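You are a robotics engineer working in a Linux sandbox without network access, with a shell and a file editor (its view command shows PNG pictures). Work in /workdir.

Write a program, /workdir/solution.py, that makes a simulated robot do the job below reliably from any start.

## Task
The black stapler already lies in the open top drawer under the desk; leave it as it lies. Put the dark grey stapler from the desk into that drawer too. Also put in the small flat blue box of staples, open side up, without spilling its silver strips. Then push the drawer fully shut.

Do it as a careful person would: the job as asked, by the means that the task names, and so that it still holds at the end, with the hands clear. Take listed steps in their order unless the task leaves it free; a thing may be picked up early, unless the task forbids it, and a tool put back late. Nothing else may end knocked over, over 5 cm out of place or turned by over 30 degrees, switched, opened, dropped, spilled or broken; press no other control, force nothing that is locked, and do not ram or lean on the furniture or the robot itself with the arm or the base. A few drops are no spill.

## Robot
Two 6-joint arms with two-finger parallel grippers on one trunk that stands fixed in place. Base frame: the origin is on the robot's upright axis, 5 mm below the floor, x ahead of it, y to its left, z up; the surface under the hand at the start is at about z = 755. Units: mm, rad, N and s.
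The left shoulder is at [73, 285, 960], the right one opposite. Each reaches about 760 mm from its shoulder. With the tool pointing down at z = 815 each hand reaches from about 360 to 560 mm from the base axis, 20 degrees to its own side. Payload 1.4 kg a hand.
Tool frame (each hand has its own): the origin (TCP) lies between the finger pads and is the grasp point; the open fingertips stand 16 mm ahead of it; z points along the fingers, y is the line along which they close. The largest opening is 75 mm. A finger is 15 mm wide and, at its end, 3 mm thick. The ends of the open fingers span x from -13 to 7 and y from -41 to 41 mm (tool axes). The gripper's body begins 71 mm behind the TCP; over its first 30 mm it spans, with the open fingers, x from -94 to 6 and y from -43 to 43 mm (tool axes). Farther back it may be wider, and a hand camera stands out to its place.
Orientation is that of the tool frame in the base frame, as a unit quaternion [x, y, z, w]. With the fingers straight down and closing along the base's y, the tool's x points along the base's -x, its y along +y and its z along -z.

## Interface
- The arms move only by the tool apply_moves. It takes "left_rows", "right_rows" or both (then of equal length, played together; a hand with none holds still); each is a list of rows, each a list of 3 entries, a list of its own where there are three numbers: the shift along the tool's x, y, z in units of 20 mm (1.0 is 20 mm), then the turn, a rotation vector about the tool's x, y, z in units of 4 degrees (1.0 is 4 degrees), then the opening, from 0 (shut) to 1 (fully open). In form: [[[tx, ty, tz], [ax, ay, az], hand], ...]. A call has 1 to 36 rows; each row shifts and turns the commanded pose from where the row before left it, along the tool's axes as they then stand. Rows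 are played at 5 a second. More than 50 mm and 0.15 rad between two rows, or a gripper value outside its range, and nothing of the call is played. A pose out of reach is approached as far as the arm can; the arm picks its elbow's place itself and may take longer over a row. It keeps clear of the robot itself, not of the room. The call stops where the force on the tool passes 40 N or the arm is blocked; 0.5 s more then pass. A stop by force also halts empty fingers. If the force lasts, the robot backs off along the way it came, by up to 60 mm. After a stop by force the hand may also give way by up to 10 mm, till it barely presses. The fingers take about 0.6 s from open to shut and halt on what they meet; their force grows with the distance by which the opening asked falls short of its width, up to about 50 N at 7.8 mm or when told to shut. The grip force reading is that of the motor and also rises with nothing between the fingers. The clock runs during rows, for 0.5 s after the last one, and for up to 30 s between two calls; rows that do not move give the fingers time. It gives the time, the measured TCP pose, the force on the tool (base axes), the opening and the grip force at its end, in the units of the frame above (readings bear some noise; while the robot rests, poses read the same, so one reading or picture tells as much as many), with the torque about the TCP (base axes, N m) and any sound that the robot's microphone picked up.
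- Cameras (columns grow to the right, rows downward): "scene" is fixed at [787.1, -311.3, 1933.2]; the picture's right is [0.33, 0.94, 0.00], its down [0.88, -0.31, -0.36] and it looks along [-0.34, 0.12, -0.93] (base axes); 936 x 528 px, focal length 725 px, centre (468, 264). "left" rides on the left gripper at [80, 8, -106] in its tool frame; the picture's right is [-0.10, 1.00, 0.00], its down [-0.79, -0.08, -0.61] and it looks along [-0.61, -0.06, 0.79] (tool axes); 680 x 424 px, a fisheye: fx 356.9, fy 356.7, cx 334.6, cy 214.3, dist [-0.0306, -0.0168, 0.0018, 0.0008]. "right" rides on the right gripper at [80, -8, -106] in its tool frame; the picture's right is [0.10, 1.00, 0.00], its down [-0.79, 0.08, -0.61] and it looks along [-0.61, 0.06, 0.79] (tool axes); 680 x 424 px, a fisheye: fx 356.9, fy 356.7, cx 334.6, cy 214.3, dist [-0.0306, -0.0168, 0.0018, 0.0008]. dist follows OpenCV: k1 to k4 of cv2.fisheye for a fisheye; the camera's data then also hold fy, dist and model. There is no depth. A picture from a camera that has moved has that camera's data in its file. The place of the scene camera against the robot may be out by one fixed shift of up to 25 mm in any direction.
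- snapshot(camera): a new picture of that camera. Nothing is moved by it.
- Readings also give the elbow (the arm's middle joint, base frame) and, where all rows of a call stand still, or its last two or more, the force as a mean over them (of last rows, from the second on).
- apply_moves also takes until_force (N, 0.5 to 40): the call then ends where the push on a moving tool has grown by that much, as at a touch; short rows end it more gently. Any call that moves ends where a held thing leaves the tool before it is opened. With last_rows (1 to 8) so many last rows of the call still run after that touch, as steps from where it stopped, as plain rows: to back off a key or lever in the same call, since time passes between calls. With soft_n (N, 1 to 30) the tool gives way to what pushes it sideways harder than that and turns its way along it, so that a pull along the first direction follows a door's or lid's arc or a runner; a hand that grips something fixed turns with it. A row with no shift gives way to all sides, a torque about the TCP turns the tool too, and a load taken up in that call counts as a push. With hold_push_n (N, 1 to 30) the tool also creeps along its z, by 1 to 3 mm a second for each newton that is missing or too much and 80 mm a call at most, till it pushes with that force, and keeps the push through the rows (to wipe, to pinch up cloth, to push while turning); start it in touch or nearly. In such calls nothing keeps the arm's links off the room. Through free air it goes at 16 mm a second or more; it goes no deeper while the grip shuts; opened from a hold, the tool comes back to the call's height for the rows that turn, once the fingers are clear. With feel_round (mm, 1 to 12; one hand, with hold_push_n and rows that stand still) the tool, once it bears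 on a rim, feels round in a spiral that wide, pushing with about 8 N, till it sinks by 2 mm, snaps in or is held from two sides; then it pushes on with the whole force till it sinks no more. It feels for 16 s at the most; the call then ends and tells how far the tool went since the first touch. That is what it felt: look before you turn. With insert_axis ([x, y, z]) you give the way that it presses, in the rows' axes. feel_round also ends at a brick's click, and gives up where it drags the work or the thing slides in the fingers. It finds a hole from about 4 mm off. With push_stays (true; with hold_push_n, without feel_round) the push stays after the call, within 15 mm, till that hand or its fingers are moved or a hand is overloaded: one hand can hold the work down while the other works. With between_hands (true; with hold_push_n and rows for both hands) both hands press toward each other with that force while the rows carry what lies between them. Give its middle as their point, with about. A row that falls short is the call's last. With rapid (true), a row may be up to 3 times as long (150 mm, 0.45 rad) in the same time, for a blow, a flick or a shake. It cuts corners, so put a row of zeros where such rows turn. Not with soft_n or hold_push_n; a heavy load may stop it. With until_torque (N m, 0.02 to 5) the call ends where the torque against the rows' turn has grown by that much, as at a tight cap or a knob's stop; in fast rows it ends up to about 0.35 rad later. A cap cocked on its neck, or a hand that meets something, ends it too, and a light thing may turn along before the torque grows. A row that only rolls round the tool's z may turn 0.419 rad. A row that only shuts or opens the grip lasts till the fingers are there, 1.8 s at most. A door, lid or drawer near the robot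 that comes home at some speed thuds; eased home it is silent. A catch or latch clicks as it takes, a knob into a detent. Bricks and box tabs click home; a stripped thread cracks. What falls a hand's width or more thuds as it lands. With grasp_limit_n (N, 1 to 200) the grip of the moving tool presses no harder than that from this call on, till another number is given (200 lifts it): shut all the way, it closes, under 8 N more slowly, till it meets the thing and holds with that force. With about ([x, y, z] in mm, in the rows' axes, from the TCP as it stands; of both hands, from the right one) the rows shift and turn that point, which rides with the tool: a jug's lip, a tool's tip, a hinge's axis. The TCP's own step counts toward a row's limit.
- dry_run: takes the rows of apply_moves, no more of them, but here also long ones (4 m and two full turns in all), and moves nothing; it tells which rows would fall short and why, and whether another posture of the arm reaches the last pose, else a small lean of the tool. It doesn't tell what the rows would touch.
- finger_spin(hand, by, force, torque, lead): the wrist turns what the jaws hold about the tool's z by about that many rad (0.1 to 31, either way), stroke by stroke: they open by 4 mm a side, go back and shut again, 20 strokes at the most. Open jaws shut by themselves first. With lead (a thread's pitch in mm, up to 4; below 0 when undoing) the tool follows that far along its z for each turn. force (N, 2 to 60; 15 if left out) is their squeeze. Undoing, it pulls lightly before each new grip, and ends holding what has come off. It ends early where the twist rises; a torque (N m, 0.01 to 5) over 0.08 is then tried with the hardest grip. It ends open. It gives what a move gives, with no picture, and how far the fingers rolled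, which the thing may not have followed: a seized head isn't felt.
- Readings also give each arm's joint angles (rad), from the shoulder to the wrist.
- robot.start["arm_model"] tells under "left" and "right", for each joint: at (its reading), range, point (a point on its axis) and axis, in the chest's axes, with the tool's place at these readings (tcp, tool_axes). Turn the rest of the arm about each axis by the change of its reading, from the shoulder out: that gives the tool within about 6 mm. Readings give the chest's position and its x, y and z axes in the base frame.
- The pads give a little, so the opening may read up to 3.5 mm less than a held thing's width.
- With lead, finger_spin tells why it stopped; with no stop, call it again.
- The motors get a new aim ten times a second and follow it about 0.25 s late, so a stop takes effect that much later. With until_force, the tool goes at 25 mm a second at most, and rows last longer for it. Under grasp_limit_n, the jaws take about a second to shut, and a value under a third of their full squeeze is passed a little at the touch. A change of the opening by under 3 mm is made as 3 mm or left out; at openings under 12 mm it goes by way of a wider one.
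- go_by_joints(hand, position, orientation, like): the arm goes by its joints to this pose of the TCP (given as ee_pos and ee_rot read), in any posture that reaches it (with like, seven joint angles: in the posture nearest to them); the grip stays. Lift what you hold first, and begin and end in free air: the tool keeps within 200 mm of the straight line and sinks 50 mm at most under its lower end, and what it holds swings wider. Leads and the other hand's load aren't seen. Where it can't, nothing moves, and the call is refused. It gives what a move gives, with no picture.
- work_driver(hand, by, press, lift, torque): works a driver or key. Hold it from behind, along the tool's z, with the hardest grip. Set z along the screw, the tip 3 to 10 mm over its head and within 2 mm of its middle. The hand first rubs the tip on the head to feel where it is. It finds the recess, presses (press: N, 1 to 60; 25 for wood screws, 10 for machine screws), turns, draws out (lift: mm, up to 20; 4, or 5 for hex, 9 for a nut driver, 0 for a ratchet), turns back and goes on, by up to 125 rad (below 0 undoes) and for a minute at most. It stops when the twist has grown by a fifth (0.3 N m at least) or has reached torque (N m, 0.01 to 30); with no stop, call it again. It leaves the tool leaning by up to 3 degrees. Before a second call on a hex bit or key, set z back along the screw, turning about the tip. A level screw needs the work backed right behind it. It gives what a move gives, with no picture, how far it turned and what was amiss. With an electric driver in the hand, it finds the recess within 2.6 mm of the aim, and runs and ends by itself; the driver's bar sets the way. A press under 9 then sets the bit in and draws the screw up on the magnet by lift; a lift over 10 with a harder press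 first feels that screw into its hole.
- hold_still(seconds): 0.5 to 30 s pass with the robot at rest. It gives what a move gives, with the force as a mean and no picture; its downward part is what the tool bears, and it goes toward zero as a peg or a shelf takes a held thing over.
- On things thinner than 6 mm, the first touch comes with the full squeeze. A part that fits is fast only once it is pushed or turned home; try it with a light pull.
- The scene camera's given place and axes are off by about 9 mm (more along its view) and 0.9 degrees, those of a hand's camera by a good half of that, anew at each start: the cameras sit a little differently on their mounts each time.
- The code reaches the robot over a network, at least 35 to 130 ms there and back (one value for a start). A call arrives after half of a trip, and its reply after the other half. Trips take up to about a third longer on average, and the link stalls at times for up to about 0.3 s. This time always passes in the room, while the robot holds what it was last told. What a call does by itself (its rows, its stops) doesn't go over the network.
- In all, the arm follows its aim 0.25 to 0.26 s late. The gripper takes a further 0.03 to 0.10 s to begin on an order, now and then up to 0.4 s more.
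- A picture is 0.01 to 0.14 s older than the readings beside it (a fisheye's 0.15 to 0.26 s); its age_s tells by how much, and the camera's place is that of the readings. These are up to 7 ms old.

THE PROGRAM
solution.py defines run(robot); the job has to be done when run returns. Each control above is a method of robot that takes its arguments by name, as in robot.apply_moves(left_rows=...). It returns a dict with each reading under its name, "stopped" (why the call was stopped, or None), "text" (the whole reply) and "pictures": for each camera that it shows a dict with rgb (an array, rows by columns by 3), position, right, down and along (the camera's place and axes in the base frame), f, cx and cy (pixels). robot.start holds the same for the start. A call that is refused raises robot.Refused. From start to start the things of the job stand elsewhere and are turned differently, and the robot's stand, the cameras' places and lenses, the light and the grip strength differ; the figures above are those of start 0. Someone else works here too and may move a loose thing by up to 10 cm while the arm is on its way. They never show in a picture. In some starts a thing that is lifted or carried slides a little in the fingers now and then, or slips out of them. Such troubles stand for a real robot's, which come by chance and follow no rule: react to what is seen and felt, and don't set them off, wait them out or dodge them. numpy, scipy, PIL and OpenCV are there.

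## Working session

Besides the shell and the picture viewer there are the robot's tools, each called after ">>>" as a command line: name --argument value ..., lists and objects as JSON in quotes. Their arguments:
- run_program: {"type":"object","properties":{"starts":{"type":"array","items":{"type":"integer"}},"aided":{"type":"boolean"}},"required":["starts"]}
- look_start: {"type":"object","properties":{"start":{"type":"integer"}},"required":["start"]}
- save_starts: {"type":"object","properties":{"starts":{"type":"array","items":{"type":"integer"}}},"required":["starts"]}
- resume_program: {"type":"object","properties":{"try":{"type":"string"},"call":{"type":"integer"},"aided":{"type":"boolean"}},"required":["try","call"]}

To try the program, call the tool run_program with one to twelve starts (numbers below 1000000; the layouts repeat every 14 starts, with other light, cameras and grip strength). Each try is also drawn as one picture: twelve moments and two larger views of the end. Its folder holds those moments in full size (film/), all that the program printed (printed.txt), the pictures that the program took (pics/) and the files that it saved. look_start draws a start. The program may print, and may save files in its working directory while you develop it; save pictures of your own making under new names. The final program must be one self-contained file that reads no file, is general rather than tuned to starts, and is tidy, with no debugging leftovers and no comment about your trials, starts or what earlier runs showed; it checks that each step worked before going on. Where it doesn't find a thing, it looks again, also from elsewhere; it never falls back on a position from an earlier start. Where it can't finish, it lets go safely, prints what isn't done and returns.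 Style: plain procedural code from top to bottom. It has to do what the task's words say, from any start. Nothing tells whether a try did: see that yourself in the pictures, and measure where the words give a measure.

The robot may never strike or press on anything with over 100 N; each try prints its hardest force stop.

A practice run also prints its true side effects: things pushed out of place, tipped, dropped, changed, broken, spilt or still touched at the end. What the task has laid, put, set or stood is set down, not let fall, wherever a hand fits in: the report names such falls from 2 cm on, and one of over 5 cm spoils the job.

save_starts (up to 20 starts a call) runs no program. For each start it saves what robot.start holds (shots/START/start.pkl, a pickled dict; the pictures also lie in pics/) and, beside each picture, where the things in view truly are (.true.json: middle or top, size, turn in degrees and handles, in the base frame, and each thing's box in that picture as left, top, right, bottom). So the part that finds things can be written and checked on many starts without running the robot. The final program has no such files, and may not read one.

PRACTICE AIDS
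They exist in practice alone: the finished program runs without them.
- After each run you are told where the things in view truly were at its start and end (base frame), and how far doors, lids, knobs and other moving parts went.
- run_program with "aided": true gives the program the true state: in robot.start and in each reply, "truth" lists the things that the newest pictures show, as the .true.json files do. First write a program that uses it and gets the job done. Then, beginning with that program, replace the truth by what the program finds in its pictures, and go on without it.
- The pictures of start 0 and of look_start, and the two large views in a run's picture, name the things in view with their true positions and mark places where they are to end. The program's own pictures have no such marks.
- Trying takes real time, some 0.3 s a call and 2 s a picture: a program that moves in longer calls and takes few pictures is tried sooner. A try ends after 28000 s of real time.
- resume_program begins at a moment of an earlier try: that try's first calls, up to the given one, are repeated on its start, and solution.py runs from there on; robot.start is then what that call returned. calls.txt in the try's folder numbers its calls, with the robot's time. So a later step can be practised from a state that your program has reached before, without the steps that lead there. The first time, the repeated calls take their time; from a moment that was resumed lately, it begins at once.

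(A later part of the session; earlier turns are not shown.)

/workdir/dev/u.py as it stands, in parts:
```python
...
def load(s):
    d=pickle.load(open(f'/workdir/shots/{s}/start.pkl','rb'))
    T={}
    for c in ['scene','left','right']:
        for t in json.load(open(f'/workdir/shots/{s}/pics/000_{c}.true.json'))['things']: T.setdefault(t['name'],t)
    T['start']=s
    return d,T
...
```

>>> run_program --starts '[312,313,314,315,316,317,318,319,320,321,322,323]'

```text
start 312: the program ran to its end; ended at 217 s after 120 calls; force stops 0; side effects: none; picture: runs/023_start312/film.png
truly, at the start (base frame, mm): grey stapler middle [297.0, -256.0, 762.0], turned -8.0 degrees; top desk drawer top [502.0, 41.0, 466.0], turned -176.0 degrees; staple box middle [431.0, -230.0, 753.0], turned -176.0 degrees; top drawer middle [503.0, 55.0, 493.0], slid to 341.0 (shut 0.0, open 350.0); grey stapler lever middle [298.0, -248.0, 790.0], turned to -0.0 degrees (shut 0.0, open 10.0); grey stapler tray middle [299.0, -244.0, 773.0], slid to 0.2 (shut 0.0, open 82.0); staple strip middle [405.0, -233.0, 753.0], turned -173.0 degrees; staple strip middle [431.0, -231.0, 753.0], turned -176.0 degrees; staple strip middle [457.0, -228.0, 753.0], turned -179.0 degrees; drawer key middle [339.0, 214.0, 575.0], turned to 0.0 degrees (shut 0.0, open 90.0)
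truly, at the end (base frame, mm): top drawer middle [524.0, -285.0, 493.0], slid to -0.0 (shut 0.0, open 350.0); desk lamp middle [155.0, -773.0, 974.0], turned -86.0 degrees; desk lamp switch middle [229.0, -815.0, 768.0], slid to -0.0 (shut 0.0, open 2.0); desk lamp plug middle [361.0, -875.0, 916.0], turned -176.0 degrees; white box lid middle [584.0, -761.0, 930.0], turned -176.0 degrees; desk lamp cord middle [355.0, -839.0, 790.0]
truly, parts that move: top drawer slides from 0 (shut) to 350 (open) mm: 341 at the start, 0 to 341 on the way, -0 at the end; grey stapler lever turns from 0 (shut) to 10 (open) degrees: -0 at the start, -0 to -0 on the way, -0 at the end; grey stapler tray slides from 0 (shut) to 82 (open) mm: 0.2 at the start, 0.2 to 0.2 on the way, 0.2 at the end; drawer key turns from 0 (shut) to 90 (open) degrees: 0 at the start, 0 to 0 on the way, 0 at the end; grey stapler release button slides from 0 (shut) to 3 (open) mm: -0 at the start, -0 to -0 on the way, -0 at the end; grey stapler magazine turns from 0 (shut) to 6 (open) degrees: 0 at the start, 0 to 0 on the way, 0 at the end; black stapler lever turns from 0 (shut) to 12 (open) degrees: -0 at the start, -0 to -0 on the way, -0 at the end; black stapler magazine turns from 0 (shut) to 8 (open) degrees: 0 at the start, 0 to 0 on the way, 0 at the end
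Done: both things are in the drawer and it is shut.

start 313: the program ran to its end; ended at 169 s after 89 calls; force stops 0; side effects: none; picture: runs/023_start313/film.png
truly, at the start (base frame, mm): grey stapler middle [219.0, -373.0, 761.0], turned 172.0 degrees; top desk drawer top [463.0, 4.0, 465.0], turned -179.0 degrees; staple box middle [379.0, -263.0, 752.0], turned -179.0 degrees; top drawer middle [464.0, 18.0, 492.0], slid to 341.0 (shut 0.0, open 350.0); staple strip middle [353.0, -265.0, 752.0], turned -176.0 degrees; staple strip middle [379.0, -264.0, 752.0], turned -179.0 degrees; staple strip middle [405.0, -263.0, 752.0], turned 178.0 degrees; grey stapler release button middle [229.0, -304.0, 760.0], slid to -0.0 (shut 0.0, open 3.0); grey stapler lever middle [218.0, -380.0, 789.0], turned to -0.0 degrees (shut 0.0, open 10.0); drawer key middle [307.0, 184.0, 574.0], turned to 0.0 degrees (shut 0.0, open 90.0)
truly, at the end (base frame, mm): top drawer middle [469.0, -323.0, 492.0], slid to -0.0 (shut 0.0, open 350.0); desk lamp middle [78.0, -793.0, 973.0], turned -89.0 degrees; white box lid middle [508.0, -801.0, 929.0], turned -179.0 degrees; white storage box middle [508.0, -801.0, 845.0], turned -179.0 degrees
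truly, parts that move: top drawer slides from 0 (shut) to 350 (open) mm: 341 at the start, -0 to 341 on the way, -0 at the end; grey stapler release button slides from 0 (shut) to 3 (open) mm: -0 at the start, -0 to -0 on the way, -0 at the end; grey stapler lever turns from 0 (shut) to 10 (open) degrees: -0 at the start, -0 to -0 on the way, -0 at the end; drawer key turns from 0 (shut) to 90 (open) degrees: 0 at the start, 0 to 0 on the way, 0 at the end; grey stapler tray slides from 0 (shut) to 82 (open) mm: 0.2 at the start, 0 to 0.2 on the way, 0 at the end; black stapler lever turns from 0 (shut) to 12 (open) degrees: -0 at the start, -0 to -0 on the way, -0 at the end; middle drawer slides from 0 (shut) to 350 (open) mm: 0 at the start, 0 to 0 on the way, 0 at the end; lock bar slides from 0 (shut) to 6 (open) mm: -0 at the start, -0 to -0 on the way, -0 at the end
Done: both things are in the drawer and it is shut.

start 314: the program ran to its end; ended at 378 s after 182 calls; force stops 0; side effects: none; picture: runs/023_start314/film.png
truly, at the start (base frame, mm): grey stapler middle [298.0, -267.0, 759.0], turned -171.0 degrees; top desk drawer top [534.0, 45.0, 463.0], turned -176.0 degrees; staple box middle [467.0, -227.0, 750.0], turned -176.0 degrees; top drawer middle [534.0, 59.0, 490.0], slid to 341.0 (shut 0.0, open 350.0); grey stapler lever middle [300.0, -275.0, 787.0], turned to -0.0 degrees (shut 0.0, open 10.0); staple strip middle [441.0, -231.0, 750.0], turned -173.0 degrees; staple strip middle [467.0, -228.0, 750.0], turned -176.0 degrees; staple strip middle [493.0, -225.0, 750.0], turned -179.0 degrees; grey stapler release button middle [288.0, -198.0, 758.0], slid to -0.0 (shut 0.0, open 3.0); drawer key middle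 [367.0, 215.0, 572.0], turned to 0.0 degrees (shut 0.0, open 90.0)
truly, at the end (base frame, mm): top drawer middle [560.0, -281.0, 490.0], slid to -0.0 (shut 0.0, open 350.0); desk lamp middle [199.0, -775.0, 971.0], turned -86.0 degrees; desk lamp switch middle [275.0, -816.0, 765.0], slid to -0.0 (shut 0.0, open 2.0); invoice top sheet middle [-79.0, -556.0, 743.0], its own corners [[-20.0, -442.0, 743.0], [-166.0, -461.0, 744.0], [-139.0, -669.0, 743.0], [8.0, -650.0, 744.0]], 100% lying open; invoice bottom sheet middle [-84.0, -553.0, 743.0], its own corners [[-27.0, -438.0, 743.0], [-173.0, -461.0, 743.0], [-140.0, -668.0, 743.0], [6.0, -645.0, 743.0]], 100% lying open
truly, parts that move: top drawer slides from 0 (shut) to 350 (open) mm: 341 at the start, 0 to 341 on the way, -0 at the end; grey stapler lever turns from 0 (shut) to 10 (open) degrees: -0 at the start, -0 to 1.9 on the way, -0 at the end; grey stapler release button slides from 0 (shut) to 3 (open) mm: -0 at the start, -0 to -0 on the way, -0 at the end; drawer key turns from 0 (shut) to 90 (open) degrees: 0 at the start, 0 to 0 on the way, 0 at the end; black stapler lever turns from 0 (shut) to 12 (open) degrees: -0 at the start, -0 to -0 on the way, -0 at the end; desk lamp switch slides from 0 (shut) to 2 (open) mm: -0 at the start, -0 to -0 on the way, -0 at the end; black stapler release button slides from 0 (shut) to 3 (open) mm: -0 at the start, -0 to -0 on the way, -0 at the end; grey stapler tray slides from 0 (shut) to 82 (open) mm: 0.1 at the start, 0 to 0.2 on the way, 0.2 at the end
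The stapler is not between the fingers; looking for it.
Done: both things are in the drawer and it is shut.

start 315: the program ran to its end; ended at 140 s after 85 calls; force stops 0; side effects: none; picture: runs/023_start315/film.png
truly, at the start (base frame, mm): grey stapler middle [242.0, -441.0, 769.0], turned 54.0 degrees; top desk drawer top [454.0, -93.0, 473.0], turned 174.0 degrees; staple box middle [339.0, -348.0, 760.0], turned 174.0 degrees; top drawer middle [457.0, -80.0, 499.0], slid to 341.0 (shut 0.0, open 350.0); grey stapler lever middle [236.0, -436.0, 796.0], turned to -0.0 degrees (shut 0.0, open 10.0); grey stapler magazine middle [245.0, -443.0, 784.0], turned to 0.0 degrees (shut 0.0, open 6.0); grey stapler tray middle [233.0, -434.0, 779.0], slid to 0.2 (shut 0.0, open 82.0); staple strip middle [313.0, -348.0, 760.0], turned 177.0 degrees; staple strip middle [339.0, -349.0, 760.0], turned 174.0 degrees; staple strip middle [364.0, -351.0, 760.0], turned 171.0 degrees; grey stapler release button middle [299.0, -482.0, 768.0], slid to -0.0 (shut 0.0, open 3.0); drawer key middle [321.0, 104.0, 582.0], turned to 0.0 degrees (shut 0.0, open 90.0)
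truly, at the end (base frame, mm): top drawer middle [421.0, -419.0, 499.0], slid to -0.0 (shut 0.0, open 350.0); drawer key middle [285.0, -235.0, 582.0], turned to 0.0 degrees (shut 0.0, open 90.0)
truly, parts that move: top drawer slides from 0 (shut) to 350 (open) mm: 341 at the start, -0 to 341 on the way, -0 at the end; grey stapler lever turns from 0 (shut) to 10 (open) degrees: -0 at the start, -0 to -0 on the way, -0 at the end; grey stapler magazine turns from 0 (shut) to 6 (open) degrees: 0 at the start, 0 to 0 on the way, 0 at the end; grey stapler tray slides from 0 (shut) to 82 (open) mm: 0.2 at the start, 0.1 to 0.2 on the way, 0.2 at the end; grey stapler release button slides from 0 (shut) to 3 (open) mm: -0 at the start, -0 to -0 on the way, -0 at the end; drawer key turns from 0 (shut) to 90 (open) degrees: 0 at the start, 0 to 0 on the way, 0 at the end; black stapler lever turns from 0 (shut) to 12 (open) degrees: -0 at the start, -0 to -0 on the way, -0 at the end; middle drawer slides from 0 (shut) to 350 (open) mm: 0 at the start, 0 to 0 on the way, 0 at the end
Done: both things are in the drawer and it is shut.

start 316: the program ran to its end; ended at 174 s after 102 calls; force stops 0; side effects: none; picture: runs/023_start316/film.png
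truly, at the start (base frame, mm): grey stapler middle [286.0, -449.0, 766.0], turned 47.0 degrees; top desk drawer top [520.0, -52.0, 470.0], turned -179.0 degrees; staple box middle [434.0, -319.0, 757.0], turned -179.0 degrees; top drawer middle [521.0, -38.0, 497.0], slid to 341.0 (shut 0.0, open 350.0); staple strip middle [408.0, -321.0, 757.0], turned -176.0 degrees; staple strip middle [434.0, -320.0, 757.0], turned -179.0 degrees; grey stapler lever middle [280.0, -444.0, 794.0], turned to -0.0 degrees (shut 0.0, open 10.0); staple strip middle [460.0, -318.0, 757.0], turned 178.0 degrees; grey stapler tray middle [277.0, -441.0, 777.0], slid to 0.2 (shut 0.0, open 82.0); grey stapler magazine middle [288.0, -451.0, 782.0], turned to 0.0 degrees (shut 0.0, open 6.0); drawer key middle [365.0, 129.0, 579.0], turned to 0.0 degrees (shut 0.0, open 90.0)
truly, at the end (base frame, mm): top drawer middle [524.0, -379.0, 497.0], slid to -0.0 (shut 0.0, open 350.0); desk lamp middle [130.0, -847.0, 978.0], turned -89.0 degrees
truly, parts that move: top drawer slides from 0 (shut) to 350 (open) mm: 341 at the start, -0 to 341 on the way, -0 at the end; grey stapler lever turns from 0 (shut) to 10 (open) degrees: -0 at the start, -0 to -0 on the way, -0 at the end; grey stapler tray slides from 0 (shut) to 82 (open) mm: 0.2 at the start, 0.1 to 0.2 on the way, 0.1 at the end; grey stapler magazine turns from 0 (shut) to 6 (open) degrees: 0 at the start, 0 to 0 on the way, 0 at the end; drawer key turns from 0 (shut) to 90 (open) degrees: 0 at the start, 0 to 0 on the way, 0 at the end; black stapler lever turns from 0 (shut) to 12 (open) degrees: -0 at the start, -0 to -0 on the way, -0 at the end; middle drawer slides from 0 (shut) to 350 (open) mm: 0 at the start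, 0 to 0 on the way, 0 at the end; lock bar slides from 0 (shut) to 6 (open) mm: -0 at the start, -0 to -0 on the way, -0 at the end
Done: both things are in the drawer and it is shut.

start 317: the program ran to its end; ended at 219 s after 125 calls; force stops 0; side effects: none; picture: runs/023_start317/film.png
truly, at the start (base frame, mm): grey stapler middle [301.0, -486.0, 758.0], turned -21.0 degrees; top desk drawer top [528.0, -105.0, 462.0], turned 175.0 degrees; staple box middle [415.0, -361.0, 749.0], turned 175.0 degrees; top drawer middle [530.0, -91.0, 489.0], slid to 341.0 (shut 0.0, open 350.0); grey stapler lever middle [304.0, -479.0, 786.0], turned to -0.0 degrees (shut 0.0, open 10.0); staple strip middle [389.0, -361.0, 749.0], turned 178.0 degrees; grey stapler tray middle [305.0, -476.0, 769.0], slid to 0.2 (shut 0.0, open 82.0); staple strip middle [415.0, -362.0, 749.0], turned 175.0 degrees; grey stapler magazine middle [300.0, -489.0, 774.0], turned to 0.0 degrees (shut 0.0, open 6.0); staple strip middle [441.0, -364.0, 749.0], turned 172.0 degrees; drawer key middle [392.0, 91.0, 571.0], turned to 0.0 degrees (shut 0.0, open 90.0)
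truly, at the end (base frame, mm): top drawer middle [498.0, -431.0, 489.0], slid to -0.0 (shut 0.0, open 350.0); drawer key middle [361.0, -248.0, 571.0], turned to 0.0 degrees (shut 0.0, open 90.0)
truly, parts that move: top drawer slides from 0 (shut) to 350 (open) mm: 341 at the start, 0 to 341 on the way, -0 at the end; grey stapler lever turns from 0 (shut) to 10 (open) degrees: -0 at the start, -0 to -0 on the way, -0 at the end; grey stapler tray slides from 0 (shut) to 82 (open) mm: 0.2 at the start, 0 to 0.2 on the way, 0 at the end; grey stapler magazine turns from 0 (shut) to 6 (open) degrees: 0 at the start, 0 to 0 on the way, 0 at the end; drawer key turns from 0 (shut) to 90 (open) degrees: 0 at the start, 0 to 0 on the way, 0 at the end; black stapler lever turns from 0 (shut) to 12 (open) degrees: -0 at the start, -0 to -0 on the way, -0 at the end; middle drawer slides from 0 (shut) to 350 (open) mm: 0 at the start, 0 to 0 on the way, 0 at the end; lock bar slides from 0 (shut) to 6 (open) mm: -0 at the start, -0 to -0 on the way, -0 at the end
Done: both things are in the drawer and it is shut.

start 318: the program ran to its end; ended at 167 s after 95 calls; force stops 0; side effects: none; picture: runs/023_start318/film.png
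truly, at the start (base frame, mm): grey stapler middle [298.0, -465.0, 769.0], turned 115.0 degrees; top desk drawer top [518.0, -81.0, 473.0], turned 177.0 degrees; staple box middle [415.0, -342.0, 760.0], turned 177.0 degrees; top drawer middle [520.0, -67.0, 500.0], slid to 341.0 (shut 0.0, open 350.0); grey stapler lever middle [290.0, -468.0, 797.0], turned to -0.0 degrees (shut 0.0, open 10.0); grey stapler magazine middle [301.0, -464.0, 785.0], turned to 0.0 degrees (shut 0.0, open 6.0); grey stapler tray middle [287.0, -470.0, 780.0], slid to 0.2 (shut 0.0, open 82.0); grey stapler release button middle [361.0, -436.0, 769.0], slid to -0.0 (shut 0.0, open 3.0); staple strip middle [389.0, -342.0, 760.0], turned 180.0 degrees; staple strip middle [415.0, -343.0, 760.0], turned 177.0 degrees; staple strip middle [441.0, -343.0, 760.0], turned 174.0 degrees; drawer key middle [376.0, 110.0, 582.0], turned to 0.0 degrees (shut 0.0, open 90.0)
truly, at the end (base frame, mm): top drawer middle [500.0, -408.0, 500.0], slid to -0.0 (shut 0.0, open 350.0); drawer key middle [356.0, -231.0, 582.0], turned to 0.0 degrees (shut 0.0, open 90.0)
truly, parts that move: top drawer slides from 0 (shut) to 350 (open) mm: 341 at the start, 0 to 341 on the way, -0 at the end; grey stapler lever turns from 0 (shut) to 10 (open) degrees: -0 at the start, -0 to -0 on the way, -0 at the end; grey stapler magazine turns from 0 (shut) to 6 (open) degrees: 0 at the start, 0 to 0 on the way, 0 at the end; grey stapler tray slides from 0 (shut) to 82 (open) mm: 0.2 at the start, 0.2 to 0.2 on the way, 0.2 at the end; grey stapler release button slides from 0 (shut) to 3 (open) mm: -0 at the start, -0 to -0 on the way, -0 at the end; drawer key turns from 0 (shut) to 90 (open) degrees: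 0 at the start, 0 to 0 on the way, 0 at the end; black stapler lever turns from 0 (shut) to 12 (open) degrees: -0 at the start, -0 to -0 on the way, -0 at the end; black stapler tray slides from 0 (shut) to 82 (open) mm: 0.2 at the start, 0.2 to 0.2 on the way, 0.2 at the end
Done: both things are in the drawer and it is shut.

start 319: the program ran to its end; ended at 146 s after 89 calls; force stops 0; side effects: none; picture: runs/023_start319/film.png
truly, at the start (base frame, mm): grey stapler middle [281.0, -301.0, 770.0], turned 140.0 degrees; top desk drawer top [524.0, -42.0, 474.0], turned -178.0 degrees; staple box middle [445.0, -310.0, 761.0], turned -178.0 degrees; top drawer middle [525.0, -28.0, 500.0], slid to 341.0 (shut 0.0, open 350.0); staple strip middle [419.0, -313.0, 761.0], turned -175.0 degrees; staple strip middle [445.0, -311.0, 761.0], turned -178.0 degrees; grey stapler lever middle [276.0, -307.0, 798.0], turned to -0.0 degrees (shut 0.0, open 10.0); grey stapler release button middle [326.0, -247.0, 769.0], slid to -0.0 (shut 0.0, open 3.0); grey stapler magazine middle [283.0, -298.0, 785.0], turned to 0.0 degrees (shut 0.0, open 6.0); staple strip middle [471.0, -309.0, 761.0], turned 179.0 degrees; grey stapler tray middle [274.0, -310.0, 781.0], slid to 0.2 (shut 0.0, open 82.0); drawer key middle [365.0, 136.0, 583.0], turned to 0.0 degrees (shut 0.0, open 90.0)
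truly, at the end (base frame, mm): top drawer middle [537.0, -369.0, 500.0], slid to -0.0 (shut 0.0, open 350.0); desk lamp middle [154.0, -846.0, 982.0], turned -88.0 degrees; drawer key middle [377.0, -205.0, 583.0], turned to 0.0 degrees (shut 0.0, open 90.0)
truly, parts that move: top drawer slides from 0 (shut) to 350 (open) mm: 341 at the start, -0 to 341 on the way, -0 at the end; grey stapler lever turns from 0 (shut) to 10 (open) degrees: -0 at the start, -0 to -0 on the way, -0 at the end; grey stapler release button slides from 0 (shut) to 3 (open) mm: -0 at the start, -0 to -0 on the way, -0 at the end; grey stapler magazine turns from 0 (shut) to 6 (open) degrees: 0 at the start, 0 to 0 on the way, 0 at the end; grey stapler tray slides from 0 (shut) to 82 (open) mm: 0.2 at the start, 0 to 0.2 on the way, 0 at the end; drawer key turns from 0 (shut) to 90 (open) degrees: 0 at the start, 0 to 0 on the way, 0 at the end; black stapler lever turns from 0 (shut) to 12 (open) degrees: -0 at the start, -0 to -0 on the way, -0 at the end; middle drawer slides from 0 (shut) to 350 (open) mm: 0 at the start, 0 to 0 on the way, 0 at the end
Done: both things are in the drawer and it is shut.

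start 320: the program ran to its end; ended at 263 s after 150 calls; force stops 0; side effects: none; picture: runs/023_start320/film.png
truly, at the start (base frame, mm): grey stapler middle [456.0, -211.0, 759.0], turned -141.0 degrees; top desk drawer top [458.0, 200.0, 463.0], turned -141.0 degrees; staple box middle [558.0, -61.0, 750.0], turned -141.0 degrees; top drawer middle [450.0, 211.0, 490.0], slid to 341.0 (shut 0.0, open 350.0); grey stapler release button middle [412.0, -157.0, 759.0], slid to -0.0 (shut 0.0, open 3.0); grey stapler lever middle [461.0, -217.0, 787.0], turned to -0.0 degrees (shut 0.0, open 10.0); staple strip middle [540.0, -79.0, 750.0], turned -138.0 degrees; staple strip middle [559.0, -62.0, 750.0], turned -141.0 degrees; staple strip middle [578.0, -45.0, 750.0], turned -144.0 degrees; drawer key middle [224.0, 244.0, 572.0], turned to 0.0 degrees (shut 0.0, open 90.0)
truly, at the end (base frame, mm): top drawer middle [666.0, -52.0, 490.0], slid to -0.0 (shut 0.0, open 350.0); invoice top sheet middle [299.0, -643.0, 744.0], its own corners [[283.0, -516.0, 744.0], [173.0, -616.0, 744.0], [315.0, -771.0, 744.0], [424.0, -671.0, 744.0]], 100% lying open; invoice bottom sheet middle [294.0, -644.0, 743.0], its own corners [[274.0, -517.0, 743.0], [168.0, -619.0, 743.0], [313.0, -771.0, 743.0], [420.0, -668.0, 743.0]], 100% lying open; order form top sheet middle [149.0, -760.0, 744.0], its own corners [[148.0, -632.0, 744.0], [28.0, -717.0, 744.0], [149.0, -889.0, 744.0], [270.0, -803.0, 744.0]], 100% lying open; order form bottom sheet middle [144.0, -760.0, 743.0], its own corners [[140.0, -632.0, 743.0], [22.0, -721.0, 743.0], [148.0, -889.0, 743.0], [266.0, -800.0, 743.0]], 100% lying open
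truly, parts that move: top drawer slides from 0 (shut) to 350 (open) mm: 341 at the start, -0 to 341 on the way, -0 at the end; grey stapler release button slides from 0 (shut) to 3 (open) mm: -0 at the start, -0 to -0 on the way, -0 at the end; grey stapler lever turns from 0 (shut) to 10 (open) degrees: -0 at the start, -0 to -0 on the way, -0 at the end; drawer key turns from 0 (shut) to 90 (open) degrees: 0 at the start, 0 to 0 on the way, 0 at the end; lock bar slides from 0 (shut) to 6 (open) mm: -0 at the start, -0 to -0 on the way, -0 at the end; black stapler lever turns from 0 (shut) to 12 (open) degrees: -0 at the start, -0 to -0 on the way, -0 at the end; black stapler tray slides from 0 (shut) to 82 (open) mm: 0.2 at the start, 0.2 to 0.2 on the way, 0.2 at the end; black stapler release button slides from 0 (shut) to 3 (open) mm: -0 at the start, -0 to -0 on the way, -0 at the end
Done: both things are in the drawer and it is shut.

start 321: the program ran to its end; ended at 174 s after 97 calls; force stops 0; side effects: none; picture: runs/023_start321/film.png
truly, at the start (base frame, mm): grey stapler middle [228.0, -417.0, 758.0], turned 156.0 degrees; top desk drawer top [455.0, -47.0, 462.0], turned 177.0 degrees; staple box middle [352.0, -307.0, 749.0], turned 177.0 degrees; top drawer middle [456.0, -33.0, 489.0], slid to 341.0 (shut 0.0, open 350.0); staple strip middle [326.0, -308.0, 749.0], turned 180.0 degrees; staple strip middle [352.0, -309.0, 749.0], turned 177.0 degrees; grey stapler release button middle [257.0, -353.0, 757.0], slid to -0.0 (shut 0.0, open 3.0); staple strip middle [378.0, -309.0, 749.0], turned 174.0 degrees; grey stapler lever middle [225.0, -424.0, 786.0], turned to -0.0 degrees (shut 0.0, open 10.0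); drawer key middle [311.0, 144.0, 571.0], turned to 0.0 degrees (shut 0.0, open 90.0)
truly, at the end (base frame, mm): top drawer middle [438.0, -373.0, 489.0], slid to -0.0 (shut 0.0, open 350.0); white box lid middle [443.0, -853.0, 926.0], turned 177.0 degrees
truly, parts that move: top drawer slides from 0 (shut) to 350 (open) mm: 341 at the start, 0 to 341 on the way, -0 at the end; grey stapler release button slides from 0 (shut) to 3 (open) mm: -0 at the start, -0 to -0 on the way, -0 at the end; grey stapler lever turns from 0 (shut) to 10 (open) degrees: -0 at the start, -0 to -0 on the way, -0 at the end; drawer key turns from 0 (shut) to 90 (open) degrees: 0 at the start, 0 to 0 on the way, 0 at the end; lock bar slides from 0 (shut) to 6 (open) mm: -0 at the start, -0 to -0 on the way, -0 at the end; black stapler lever turns from 0 (shut) to 12 (open) degrees: -0 at the start, -0 to -0 on the way, -0 at the end; middle drawer slides from 0 (shut) to 350 (open) mm: 0 at the start, 0 to 0 on the way, 0 at the end; bottom drawer slides from 0 (shut) to 350 (open) mm: 0 at the start, 0 to 0 on the way, 0 at the end
Done: both things are in the drawer and it is shut.

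start 322: the program ran to its end; ended at 173 s after 98 calls; force stops 0; side effects: none; picture: runs/023_start322/film.png
truly, at the start (base frame, mm): grey stapler middle [236.0, -370.0, 761.0], turned 89.0 degrees; top desk drawer top [525.0, -103.0, 465.0], turned 175.0 degrees; staple box middle [415.0, -361.0, 752.0], turned 175.0 degrees; top drawer middle [527.0, -90.0, 492.0], slid to 341.0 (shut 0.0, open 350.0); grey stapler lever middle [228.0, -370.0, 789.0], turned to -0.0 degrees (shut 0.0, open 10.0); grey stapler magazine middle [240.0, -370.0, 777.0], turned to 0.0 degrees (shut 0.0, open 6.0); grey stapler tray middle [225.0, -370.0, 772.0], slid to 0.2 (shut 0.0, open 82.0); staple strip middle [389.0, -361.0, 752.0], turned 178.0 degrees; staple strip middle [415.0, -362.0, 752.0], turned 175.0 degrees; staple strip middle [441.0, -363.0, 752.0], turned 172.0 degrees; drawer key middle [388.0, 91.0, 574.0], turned to 0.0 degrees (shut 0.0, open 90.0)
truly, at the end (base frame, mm): top drawer middle [498.0, -430.0, 492.0], slid to -0.0 (shut 0.0, open 350.0); drawer key middle [359.0, -248.0, 574.0], turned to 0.0 degrees (shut 0.0, open 90.0)
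truly, parts that move: top drawer slides from 0 (shut) to 350 (open) mm: 341 at the start, 0 to 341.1 on the way, -0 at the end; grey stapler lever turns from 0 (shut) to 10 (open) degrees: -0 at the start, -0 to -0 on the way, -0 at the end; grey stapler magazine turns from 0 (shut) to 6 (open) degrees: 0 at the start, 0 to 0 on the way, 0 at the end; grey stapler tray slides from 0 (shut) to 82 (open) mm: 0.2 at the start, 0.2 to 0.2 on the way, 0.2 at the end; drawer key turns from 0 (shut) to 90 (open) degrees: 0 at the start, 0 to 0 on the way, 0 at the end; black stapler lever turns from 0 (shut) to 12 (open) degrees: -0 at the start, -0 to -0 on the way, -0 at the end; black stapler release button slides from 0 (shut) to 3 (open) mm: -0 at the start, -0 to -0 on the way, -0 at the end; lock bar slides from 0 (shut) to 6 (open) mm: -0 at the start, -0 to -0 on the way, -0 at the end
Done: both things are in the drawer and it is shut.

start 323: the program ran to its end; ended at 262 s after 149 calls; force stops 0; side effects: none; picture: runs/023_start323/film.png
truly, at the start (base frame, mm): grey stapler middle [488.0, -175.0, 765.0], turned 138.0 degrees; top desk drawer top [437.0, 215.0, 469.0], turned -139.0 degrees; staple box middle [544.0, -44.0, 756.0], turned -139.0 degrees; top drawer middle [429.0, 226.0, 495.0], slid to 341.0 (shut 0.0, open 350.0); invoice top sheet middle [298.0, -632.0, 749.0], its own corners [[279.0, -505.0, 749.0], [172.0, -608.0, 749.0], [317.0, -759.0, 749.0], [424.0, -657.0, 749.0]], 100% lying open; invoice bottom sheet middle [293.0, -633.0, 749.0], its own corners [[271.0, -506.0, 749.0], [167.0, -611.0, 749.0], [316.0, -759.0, 749.0], [420.0, -654.0, 749.0]], 100% lying open; grey stapler lever middle [482.0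, -181.0, 792.0], turned to -0.0 degrees (shut 0.0, open 10.0); grey stapler tray middle [480.0, -184.0, 775.0], slid to 0.2 (shut 0.0, open 82.0); grey stapler magazine middle [490.0, -173.0, 780.0], turned to 0.0 degrees (shut 0.0, open 6.0); order form top sheet middle [151.0, -753.0, 749.0], its own corners [[147.0, -624.0, 749.0], [29.0, -713.0, 749.0], [154.0, -881.0, 749.0], [273.0, -792.0, 749.0]], 100% lying open; order form bottom sheet middle [146.0, -753.0, 749.0], its own corners [[139.0, -625.0, 749.0], [23.0, -716.0, 749.0], [153.0, -881.0, 749.0], [269.0, -790.0, 749.0]], 100% lying open; drawer key middle [202.0, 253.0, 578.0], turned to 0.0 degrees (shut 0.0, open 90.0); staple strip middle [564.0, -28.0, 756.0], turned -142.0 degrees; staple strip middle [545.0, -45.0, 756.0], turned -139.0 degrees; staple strip middle [526.0, -63.0, 756.0], turned -136.0 degrees
truly, at the end (base frame, mm): top drawer middle [652.0, -33.0, 495.0], slid to -0.0 (shut 0.0, open 350.0); invoice top sheet middle [298.0, -632.0, 749.0], its own corners [[279.0, -505.0, 749.0], [172.0, -608.0, 749.0], [317.0, -759.0, 749.0], [424.0, -657.0, 749.0]], 100% lying open; invoice bottom sheet middle [293.0, -633.0, 749.0], its own corners [[271.0, -506.0, 749.0], [167.0, -611.0, 749.0], [316.0, -759.0, 749.0], [420.0, -654.0, 749.0]], 100% lying open; order form top sheet middle [151.0, -753.0, 749.0], its own corners [[147.0, -624.0, 749.0], [29.0, -713.0, 749.0], [154.0, -881.0, 749.0], [273.0, -792.0, 749.0]], 100% lying open; order form bottom sheet middle [146.0, -753.0, 749.0], its own corners [[139.0, -625.0, 749.0], [23.0, -716.0, 749.0], [153.0, -881.0, 749.0], [269.0, -790.0, 749.0]], 100% lying open; desk lamp middle [652.0, -644.0, 976.0], turned -49.0 degrees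; sticky notes middle [358.0, -825.0, 754.0], turned -147.0 degrees
truly, parts that move: top drawer slides from 0 (shut) to 350 (open) mm: 341 at the start, -0 to 341 on the way, -0 at the end; grey stapler lever turns from 0 (shut) to 10 (open) degrees: -0 at the start, -0 to -0 on the way, -0 at the end; grey stapler tray slides from 0 (shut) to 82 (open) mm: 0.2 at the start, 0.2 to 0.2 on the way, 0.2 at the end; grey stapler magazine turns from 0 (shut) to 6 (open) degrees: 0 at the start, 0 to 0 on the way, 0 at the end; drawer key turns from 0 (shut) to 90 (open) degrees: 0 at the start, 0 to 0 on the way, 0 at the end; lock bar slides from 0 (shut) to 6 (open) mm: -0 at the start, -0 to -0 on the way, -0 at the end; black stapler lever turns from 0 (shut) to 12 (open) degrees: -0 at the start, -0 to -0 on the way, -0 at the end; black stapler release button slides from 0 (shut) to 3 (open) mm: -0 at the start, -0 to -0 on the way, -0 at the end
Done: both things are in the drawer and it is shut.
```

```bash
cd /workdir/dev; python3 inside.py 023 && echo ok; for s in 314 317; do echo == $s; grep snapshot ../runs/023_start$s/calls.txt | awk '{print $1}' > /tmp/a; ls ../runs/023_start$s/pics/*.png | tail -n +4 | sed 's/.*\///; s/.png//' > /tmp/b; paste -d: /tmp/a /tmp/b | tr '\n' ' '; echo; done
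```

```text
ok
== 314
1:001_right 2:002_left 3:003_scene 4:004_scene 5:005_scene 8:009_right 10:012_right 12:014_right 22:026_right 25:030_right 32:038_right 36:043_right 38:046_right 40:048_right 42:050_right 51:061_right 54:065_right 61:073_right 65:078_right 68:082_left 71:086_left 73:088_left 84:101_left 90:109_scene 91:110_right 92:112_left 94:116_scene 96:119_right 99:123_left 101:125_left 103:128_left 114:140_left 117:143_left 120:146_left 127:154_left 131:158_left 134:162_right 136:164_right 138:166_right 146:175_right 149:178_right 151:180_right 158:188_right 162:192_right 163:193_scene 164:194_right 167:197_left 180:211_left 181:212_scene 
== 317
1:001_right 2:002_left 3:003_scene 4:004_scene 5:005_scene 8:010_right 10:013_right 12:016_right 20:026_right 23:030_right 25:033_right 32:041_right 36:046_right 38:049_right 40:051_right 42:053_right 50:063_right 52:065_right 60:075_right 64:080_right 66:082_right 68:084_right 70:087_right 79:097_right 82:101_right 84:103_right 92:112_right 96:117_right 97:118_scene 98:119_right 101:123_left 109:132_left 110:133_scene 113:137_right 123:148_right 124:149_scene 
```

View /workdir/dev/inside_023.png

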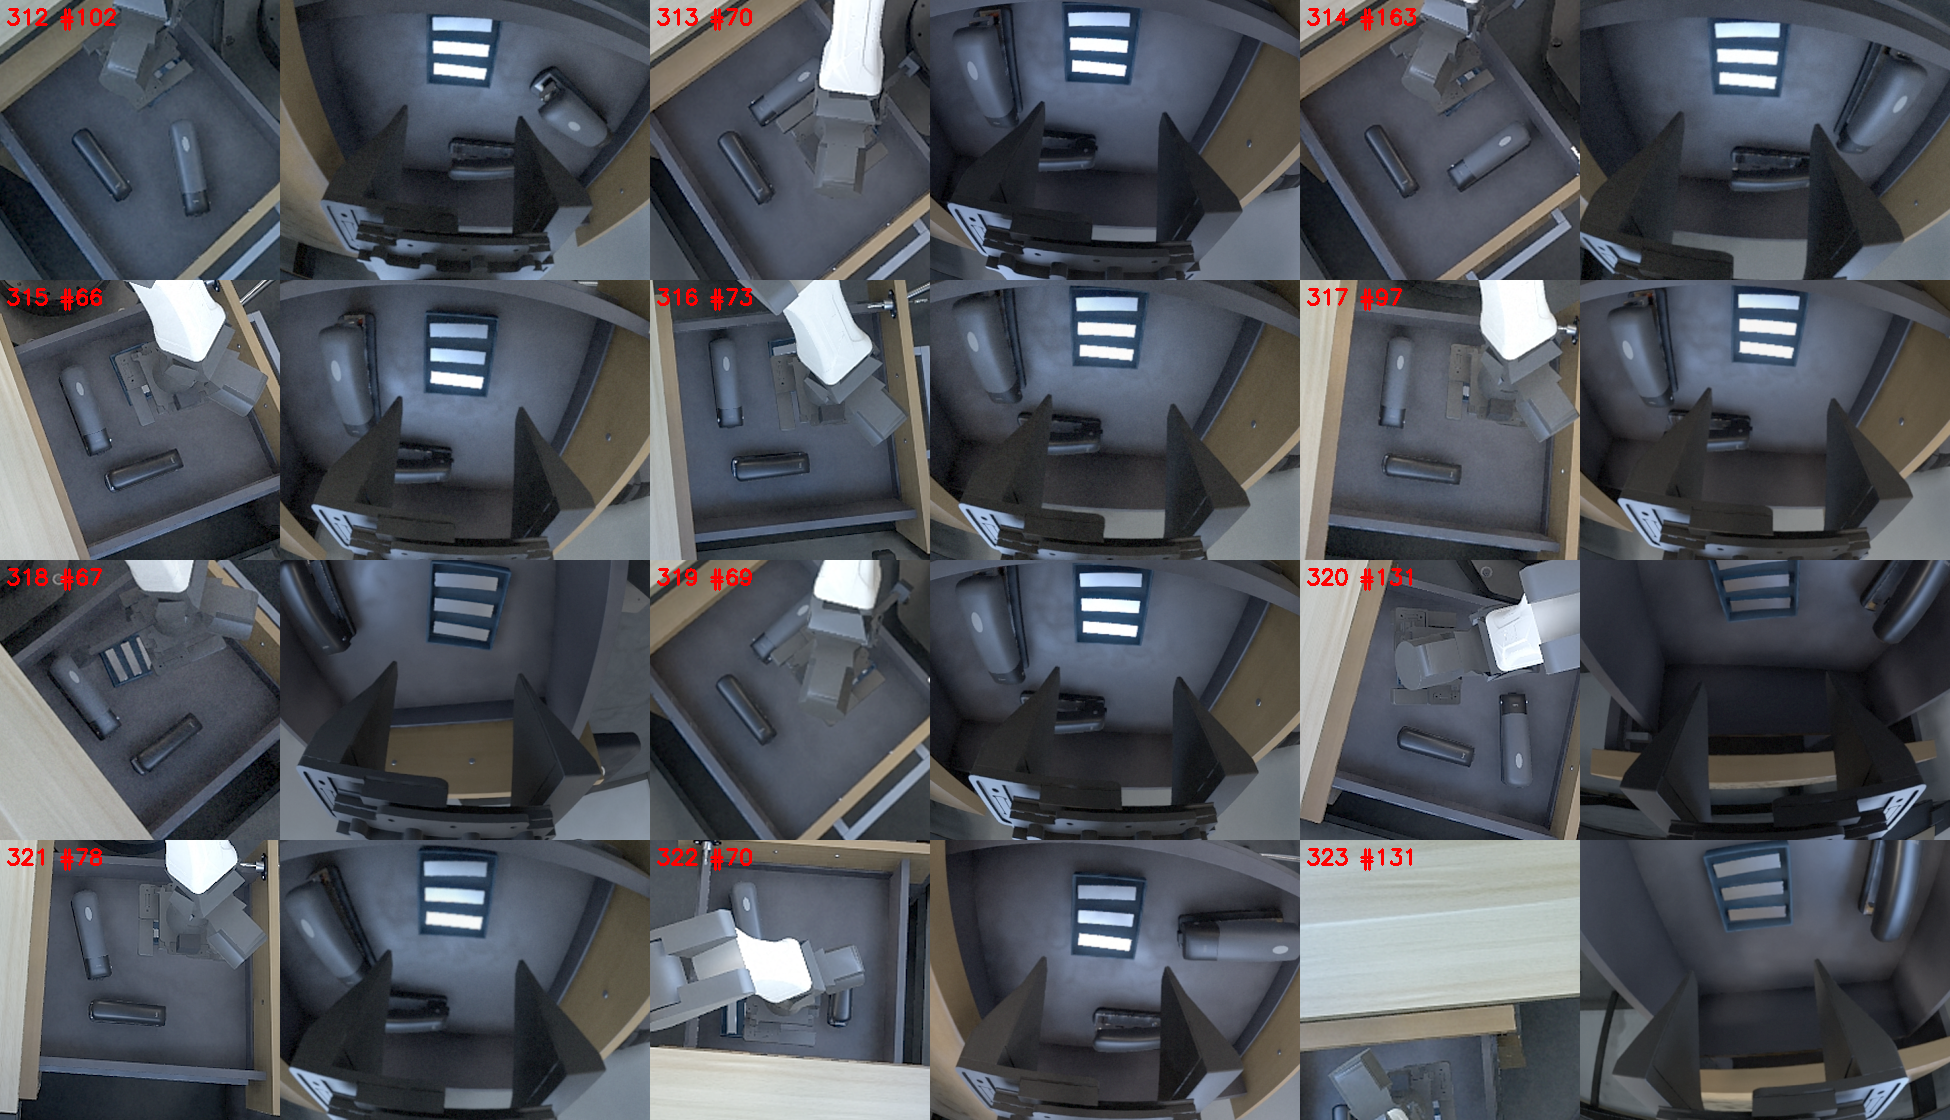

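```bash
cd /workdir/dev; python3 - <<'E'
import cv2,numpy as np,glob
def t(s,n):
    im=cv2.resize(cv2.imread('../runs/023_start%d/pics/%s.png'%(s,n)),(620,370),interpolation=cv2.INTER_AREA)
    im=(255*(im/255)**0.7).astype('u1');cv2.putText(im,'%d %s'%(s,n),(6,24),0,.7,(0,0,255),2);return im
sc=[f.split('/')[-1][:-4] for f in sorted(glob.glob('../runs/023_start323/pics/*scene.png'))];print(sc)
R=[[(323,sc[0]),(323,sc[-2]),(323,sc[-1])],[(314,'101_left'),(314,'116_scene'),(314,'123_left')],[(317,'053_right'),(317,'063_right'),(317,'080_right')]]
cv2.imwrite('check_023.png',np.vstack([np.hstack([t(*a) for a in r]) for r in R]))
E
```

```text
['000_scene', '003_scene', '004_scene', '005_scene', '156_scene', '174_scene']
```

View /workdir/dev/check_023.png

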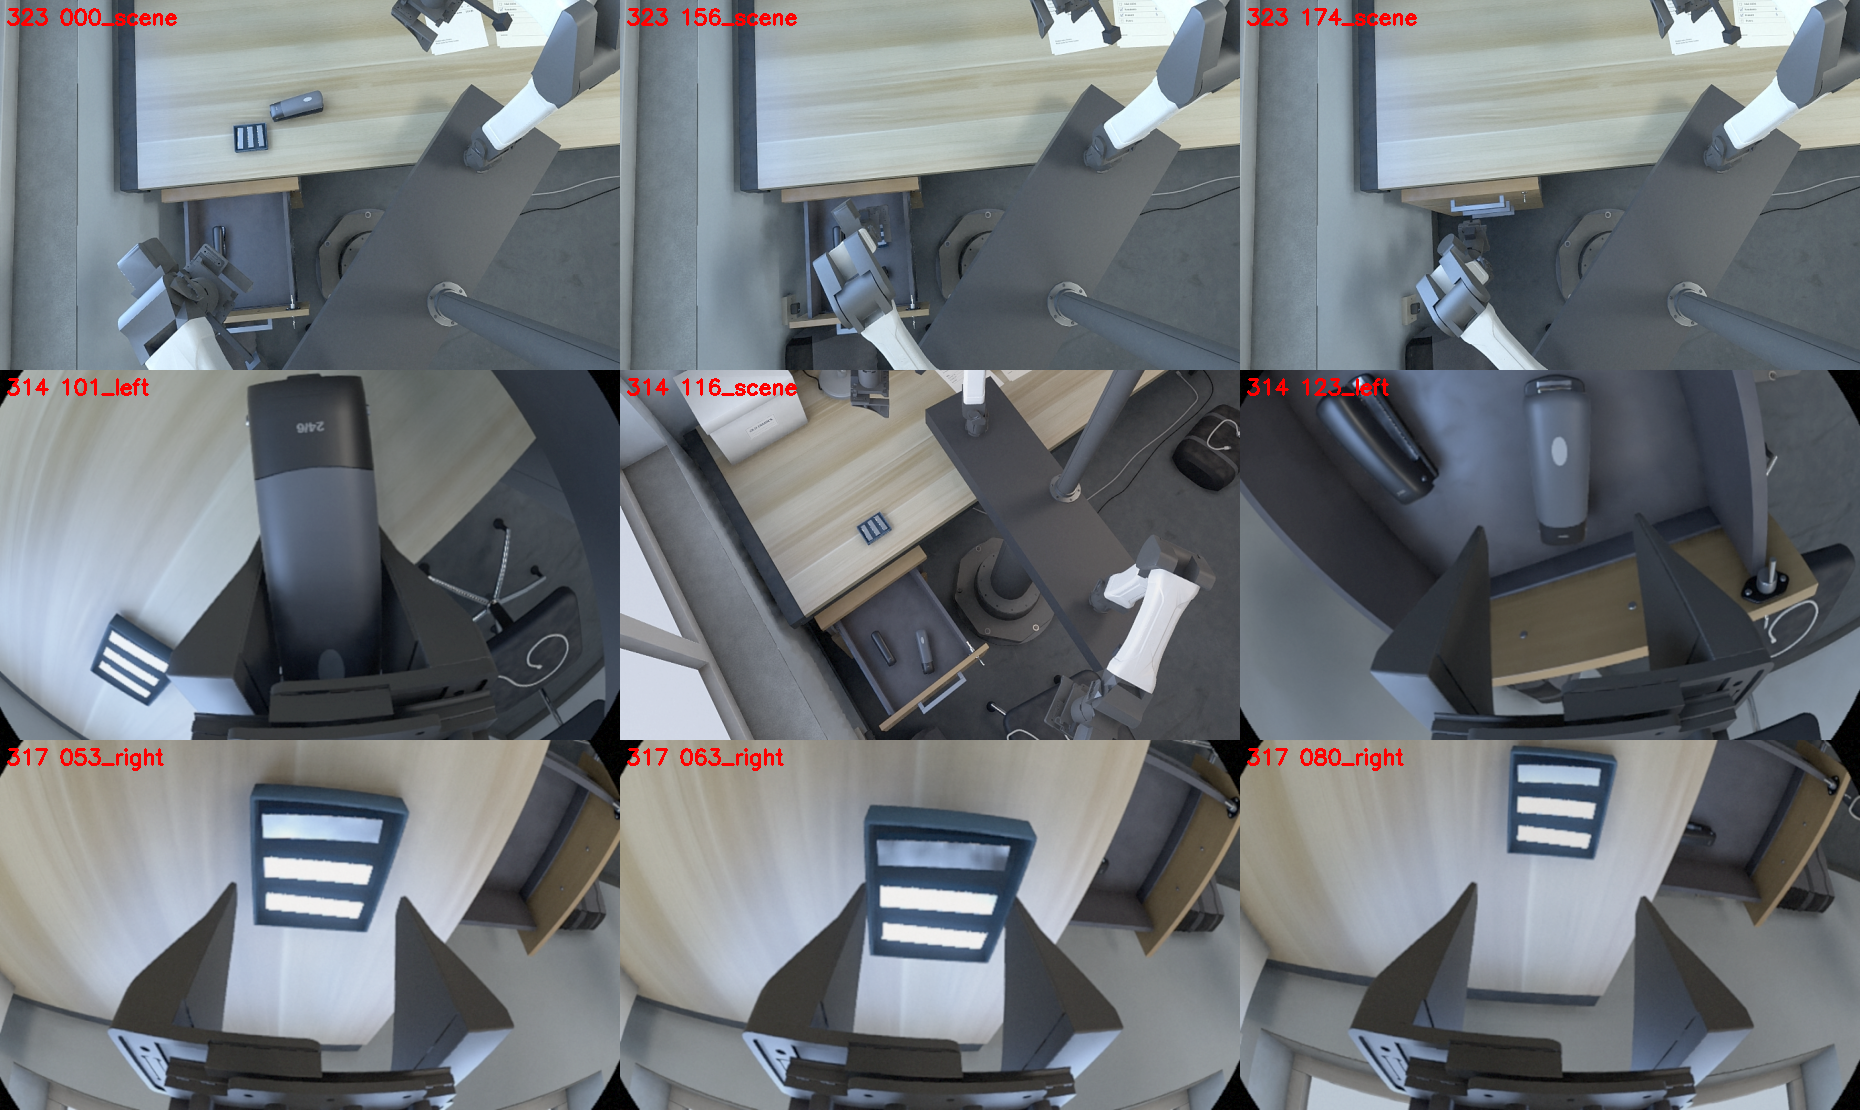

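```bash
cd /workdir/dev; cat > stands.py <<'E'
import glob,json,collections,numpy as np
G=collections.defaultdict(list)
for d in glob.glob('../shots/*'):
    s=int(d.split('/')[-1]);T={}
    for c in ('scene','left','right'):
        for t in json.load(open(d+'/pics/000_%s.true.json'%c))['things']:T.setdefault(t['name'],t)
    b=T['staple box'];G[(s%14,round(b['centre'][0]/4)*4,round(b['centre'][1]/4)*4,round(b['yaw']))].append(s)
for k in sorted(G):print(k,sorted(G[k]))
E
python3 stands.py; ls ../runs/023_start323/pics/*.png | sed 's/.*\///; s/.png//' | tr '\n' ' '
```

```text
(0, 416, -360, 175) [0, 14, 28, 42]
(1, 412, -320, 176) [1, 15, 29, 43]
(2, 416, -288, -176) [2, 16, 30, 44]
(3, 440, -344, 179) [3, 17, 31, 45]
(4, 432, -232, -176) [4, 18]
(4, 432, -228, -176) [32, 46]
(5, 380, -264, -179) [5, 19]
(5, 428, -212, -179) [33, 47]
(6, 468, -228, -176) [6, 20, 34, 48]
(7, 340, -348, 174) [7, 21, 35, 49, 63]
(8, 432, -320, -179) [8, 22, 36, 50]
(9, 416, -360, 175) [9, 23, 37, 51]
(10, 416, -344, 177) [10, 24, 38, 52]
(11, 444, -312, -178) [11, 25, 39, 53]
(12, 480, -124, -141) [96]
(12, 560, -60, -141) [12, 26, 40, 54, 68, 82]
(13, 352, -308, 177) [13, 27, 41, 55]
000_left 000_right 000_scene 001_right 002_left 003_scene 004_scene 005_scene 009_right 012_right 014_right 027_right 030_right 038_right 043_right 048_left 052_left 054_left 066_left 071_left 073_left 081_left 086_left 090_right 092_right 095_right 105_right 108_right 115_right 120_right 124_left 126_left 128_left 138_left 141_left 143_left 150_left 155_left 156_scene 157_right 158_left 160_left 173_left 174_scene 
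```

>>> save_starts --starts '[324,325,326,327,328,329,330,331,332,333,334,335,336,337,338,339,340,341,342,343]'

```text
shots/324: start.pkl, pics/000_scene.true.json, pics/000_right.true.json, pics/000_left.true.json
shots/325: start.pkl, pics/000_scene.true.json, pics/000_right.true.json, pics/000_left.true.json
shots/326: start.pkl, pics/000_scene.true.json, pics/000_right.true.json, pics/000_left.true.json
shots/327: start.pkl, pics/000_scene.true.json, pics/000_right.true.json, pics/000_left.true.json
shots/328: start.pkl, pics/000_scene.true.json, pics/000_right.true.json, pics/000_left.true.json
shots/329: start.pkl, pics/000_scene.true.json, pics/000_right.true.json, pics/000_left.true.json
shots/330: start.pkl, pics/000_scene.true.json, pics/000_right.true.json, pics/000_left.true.json
shots/331: start.pkl, pics/000_scene.true.json, pics/000_right.true.json, pics/000_left.true.json
shots/332: start.pkl, pics/000_scene.true.json, pics/000_right.true.json, pics/000_left.true.json
shots/333: start.pkl, pics/000_scene.true.json, pics/000_right.true.json, pics/000_left.true.json
shots/334: start.pkl, pics/000_scene.true.json, pics/000_right.true.json, pics/000_left.true.json
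shots/335: start.pkl, pics/000_scene.true.json, pics/000_right.true.json, pics/000_left.true.json
shots/336: start.pkl, pics/000_scene.true.json, pics/000_right.true.json, pics/000_left.true.json
shots/337: start.pkl, pics/000_scene.true.json, pics/000_right.true.json, pics/000_left.true.json
shots/338: start.pkl, pics/000_scene.true.json, pics/000_right.true.json, pics/000_left.true.json
shots/339: start.pkl, pics/000_scene.true.json, pics/000_right.true.json, pics/000_left.true.json
shots/340: start.pkl, pics/000_scene.true.json, pics/000_right.true.json, pics/000_left.true.json
shots/341: start.pkl, pics/000_scene.true.json, pics/000_right.true.json, pics/000_left.true.json
shots/342: start.pkl, pics/000_scene.true.json, pics/000_right.true.json, pics/000_left.true.json
shots/343: start.pkl, pics/000_scene.true.json, pics/000_right.true.json, pics/000_left.true.json
```

View /workdir/runs/023_start323/pics/086_left.png

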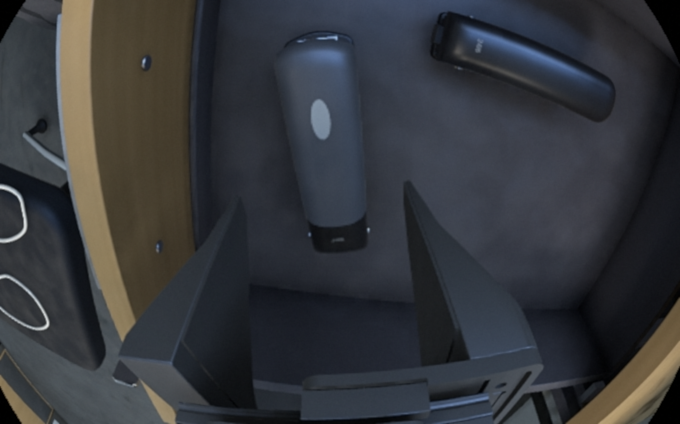

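>>> save_starts --starts '[344,345,346,347,348,349,350,351,352,353,354,355,356,357,358,359,360,361,362,363]'

```text
shots/344: start.pkl, pics/000_scene.true.json, pics/000_right.true.json, pics/000_left.true.json
shots/345: start.pkl, pics/000_scene.true.json, pics/000_right.true.json, pics/000_left.true.json
shots/346: start.pkl, pics/000_scene.true.json, pics/000_right.true.json, pics/000_left.true.json
shots/347: start.pkl, pics/000_scene.true.json, pics/000_right.true.json, pics/000_left.true.json
shots/348: start.pkl, pics/000_scene.true.json, pics/000_right.true.json, pics/000_left.true.json
shots/349: start.pkl, pics/000_scene.true.json, pics/000_right.true.json, pics/000_left.true.json
shots/350: start.pkl, pics/000_scene.true.json, pics/000_right.true.json, pics/000_left.true.json
shots/351: start.pkl, pics/000_scene.true.json, pics/000_right.true.json, pics/000_left.true.json
shots/352: start.pkl, pics/000_scene.true.json, pics/000_right.true.json, pics/000_left.true.json
shots/353: start.pkl, pics/000_scene.true.json, pics/000_right.true.json, pics/000_left.true.json
shots/354: start.pkl, pics/000_scene.true.json, pics/000_right.true.json, pics/000_left.true.json
shots/355: start.pkl, pics/000_scene.true.json, pics/000_right.true.json, pics/000_left.true.json
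shots/356: start.pkl, pics/000_scene.true.json, pics/000_right.true.json, pics/000_left.true.json
shots/357: start.pkl, pics/000_scene.true.json, pics/000_right.true.json, pics/000_left.true.json
shots/358: start.pkl, pics/000_scene.true.json, pics/000_right.true.json, pics/000_left.true.json
shots/359: start.pkl, pics/000_scene.true.json, pics/000_right.true.json, pics/000_left.true.json
shots/360: start.pkl, pics/000_scene.true.json, pics/000_right.true.json, pics/000_left.true.json
shots/361: start.pkl, pics/000_scene.true.json, pics/000_right.true.json, pics/000_left.true.json
shots/362: start.pkl, pics/000_scene.true.json, pics/000_right.true.json, pics/000_left.true.json
shots/363: start.pkl, pics/000_scene.true.json, pics/000_right.true.json, pics/000_left.true.json
```

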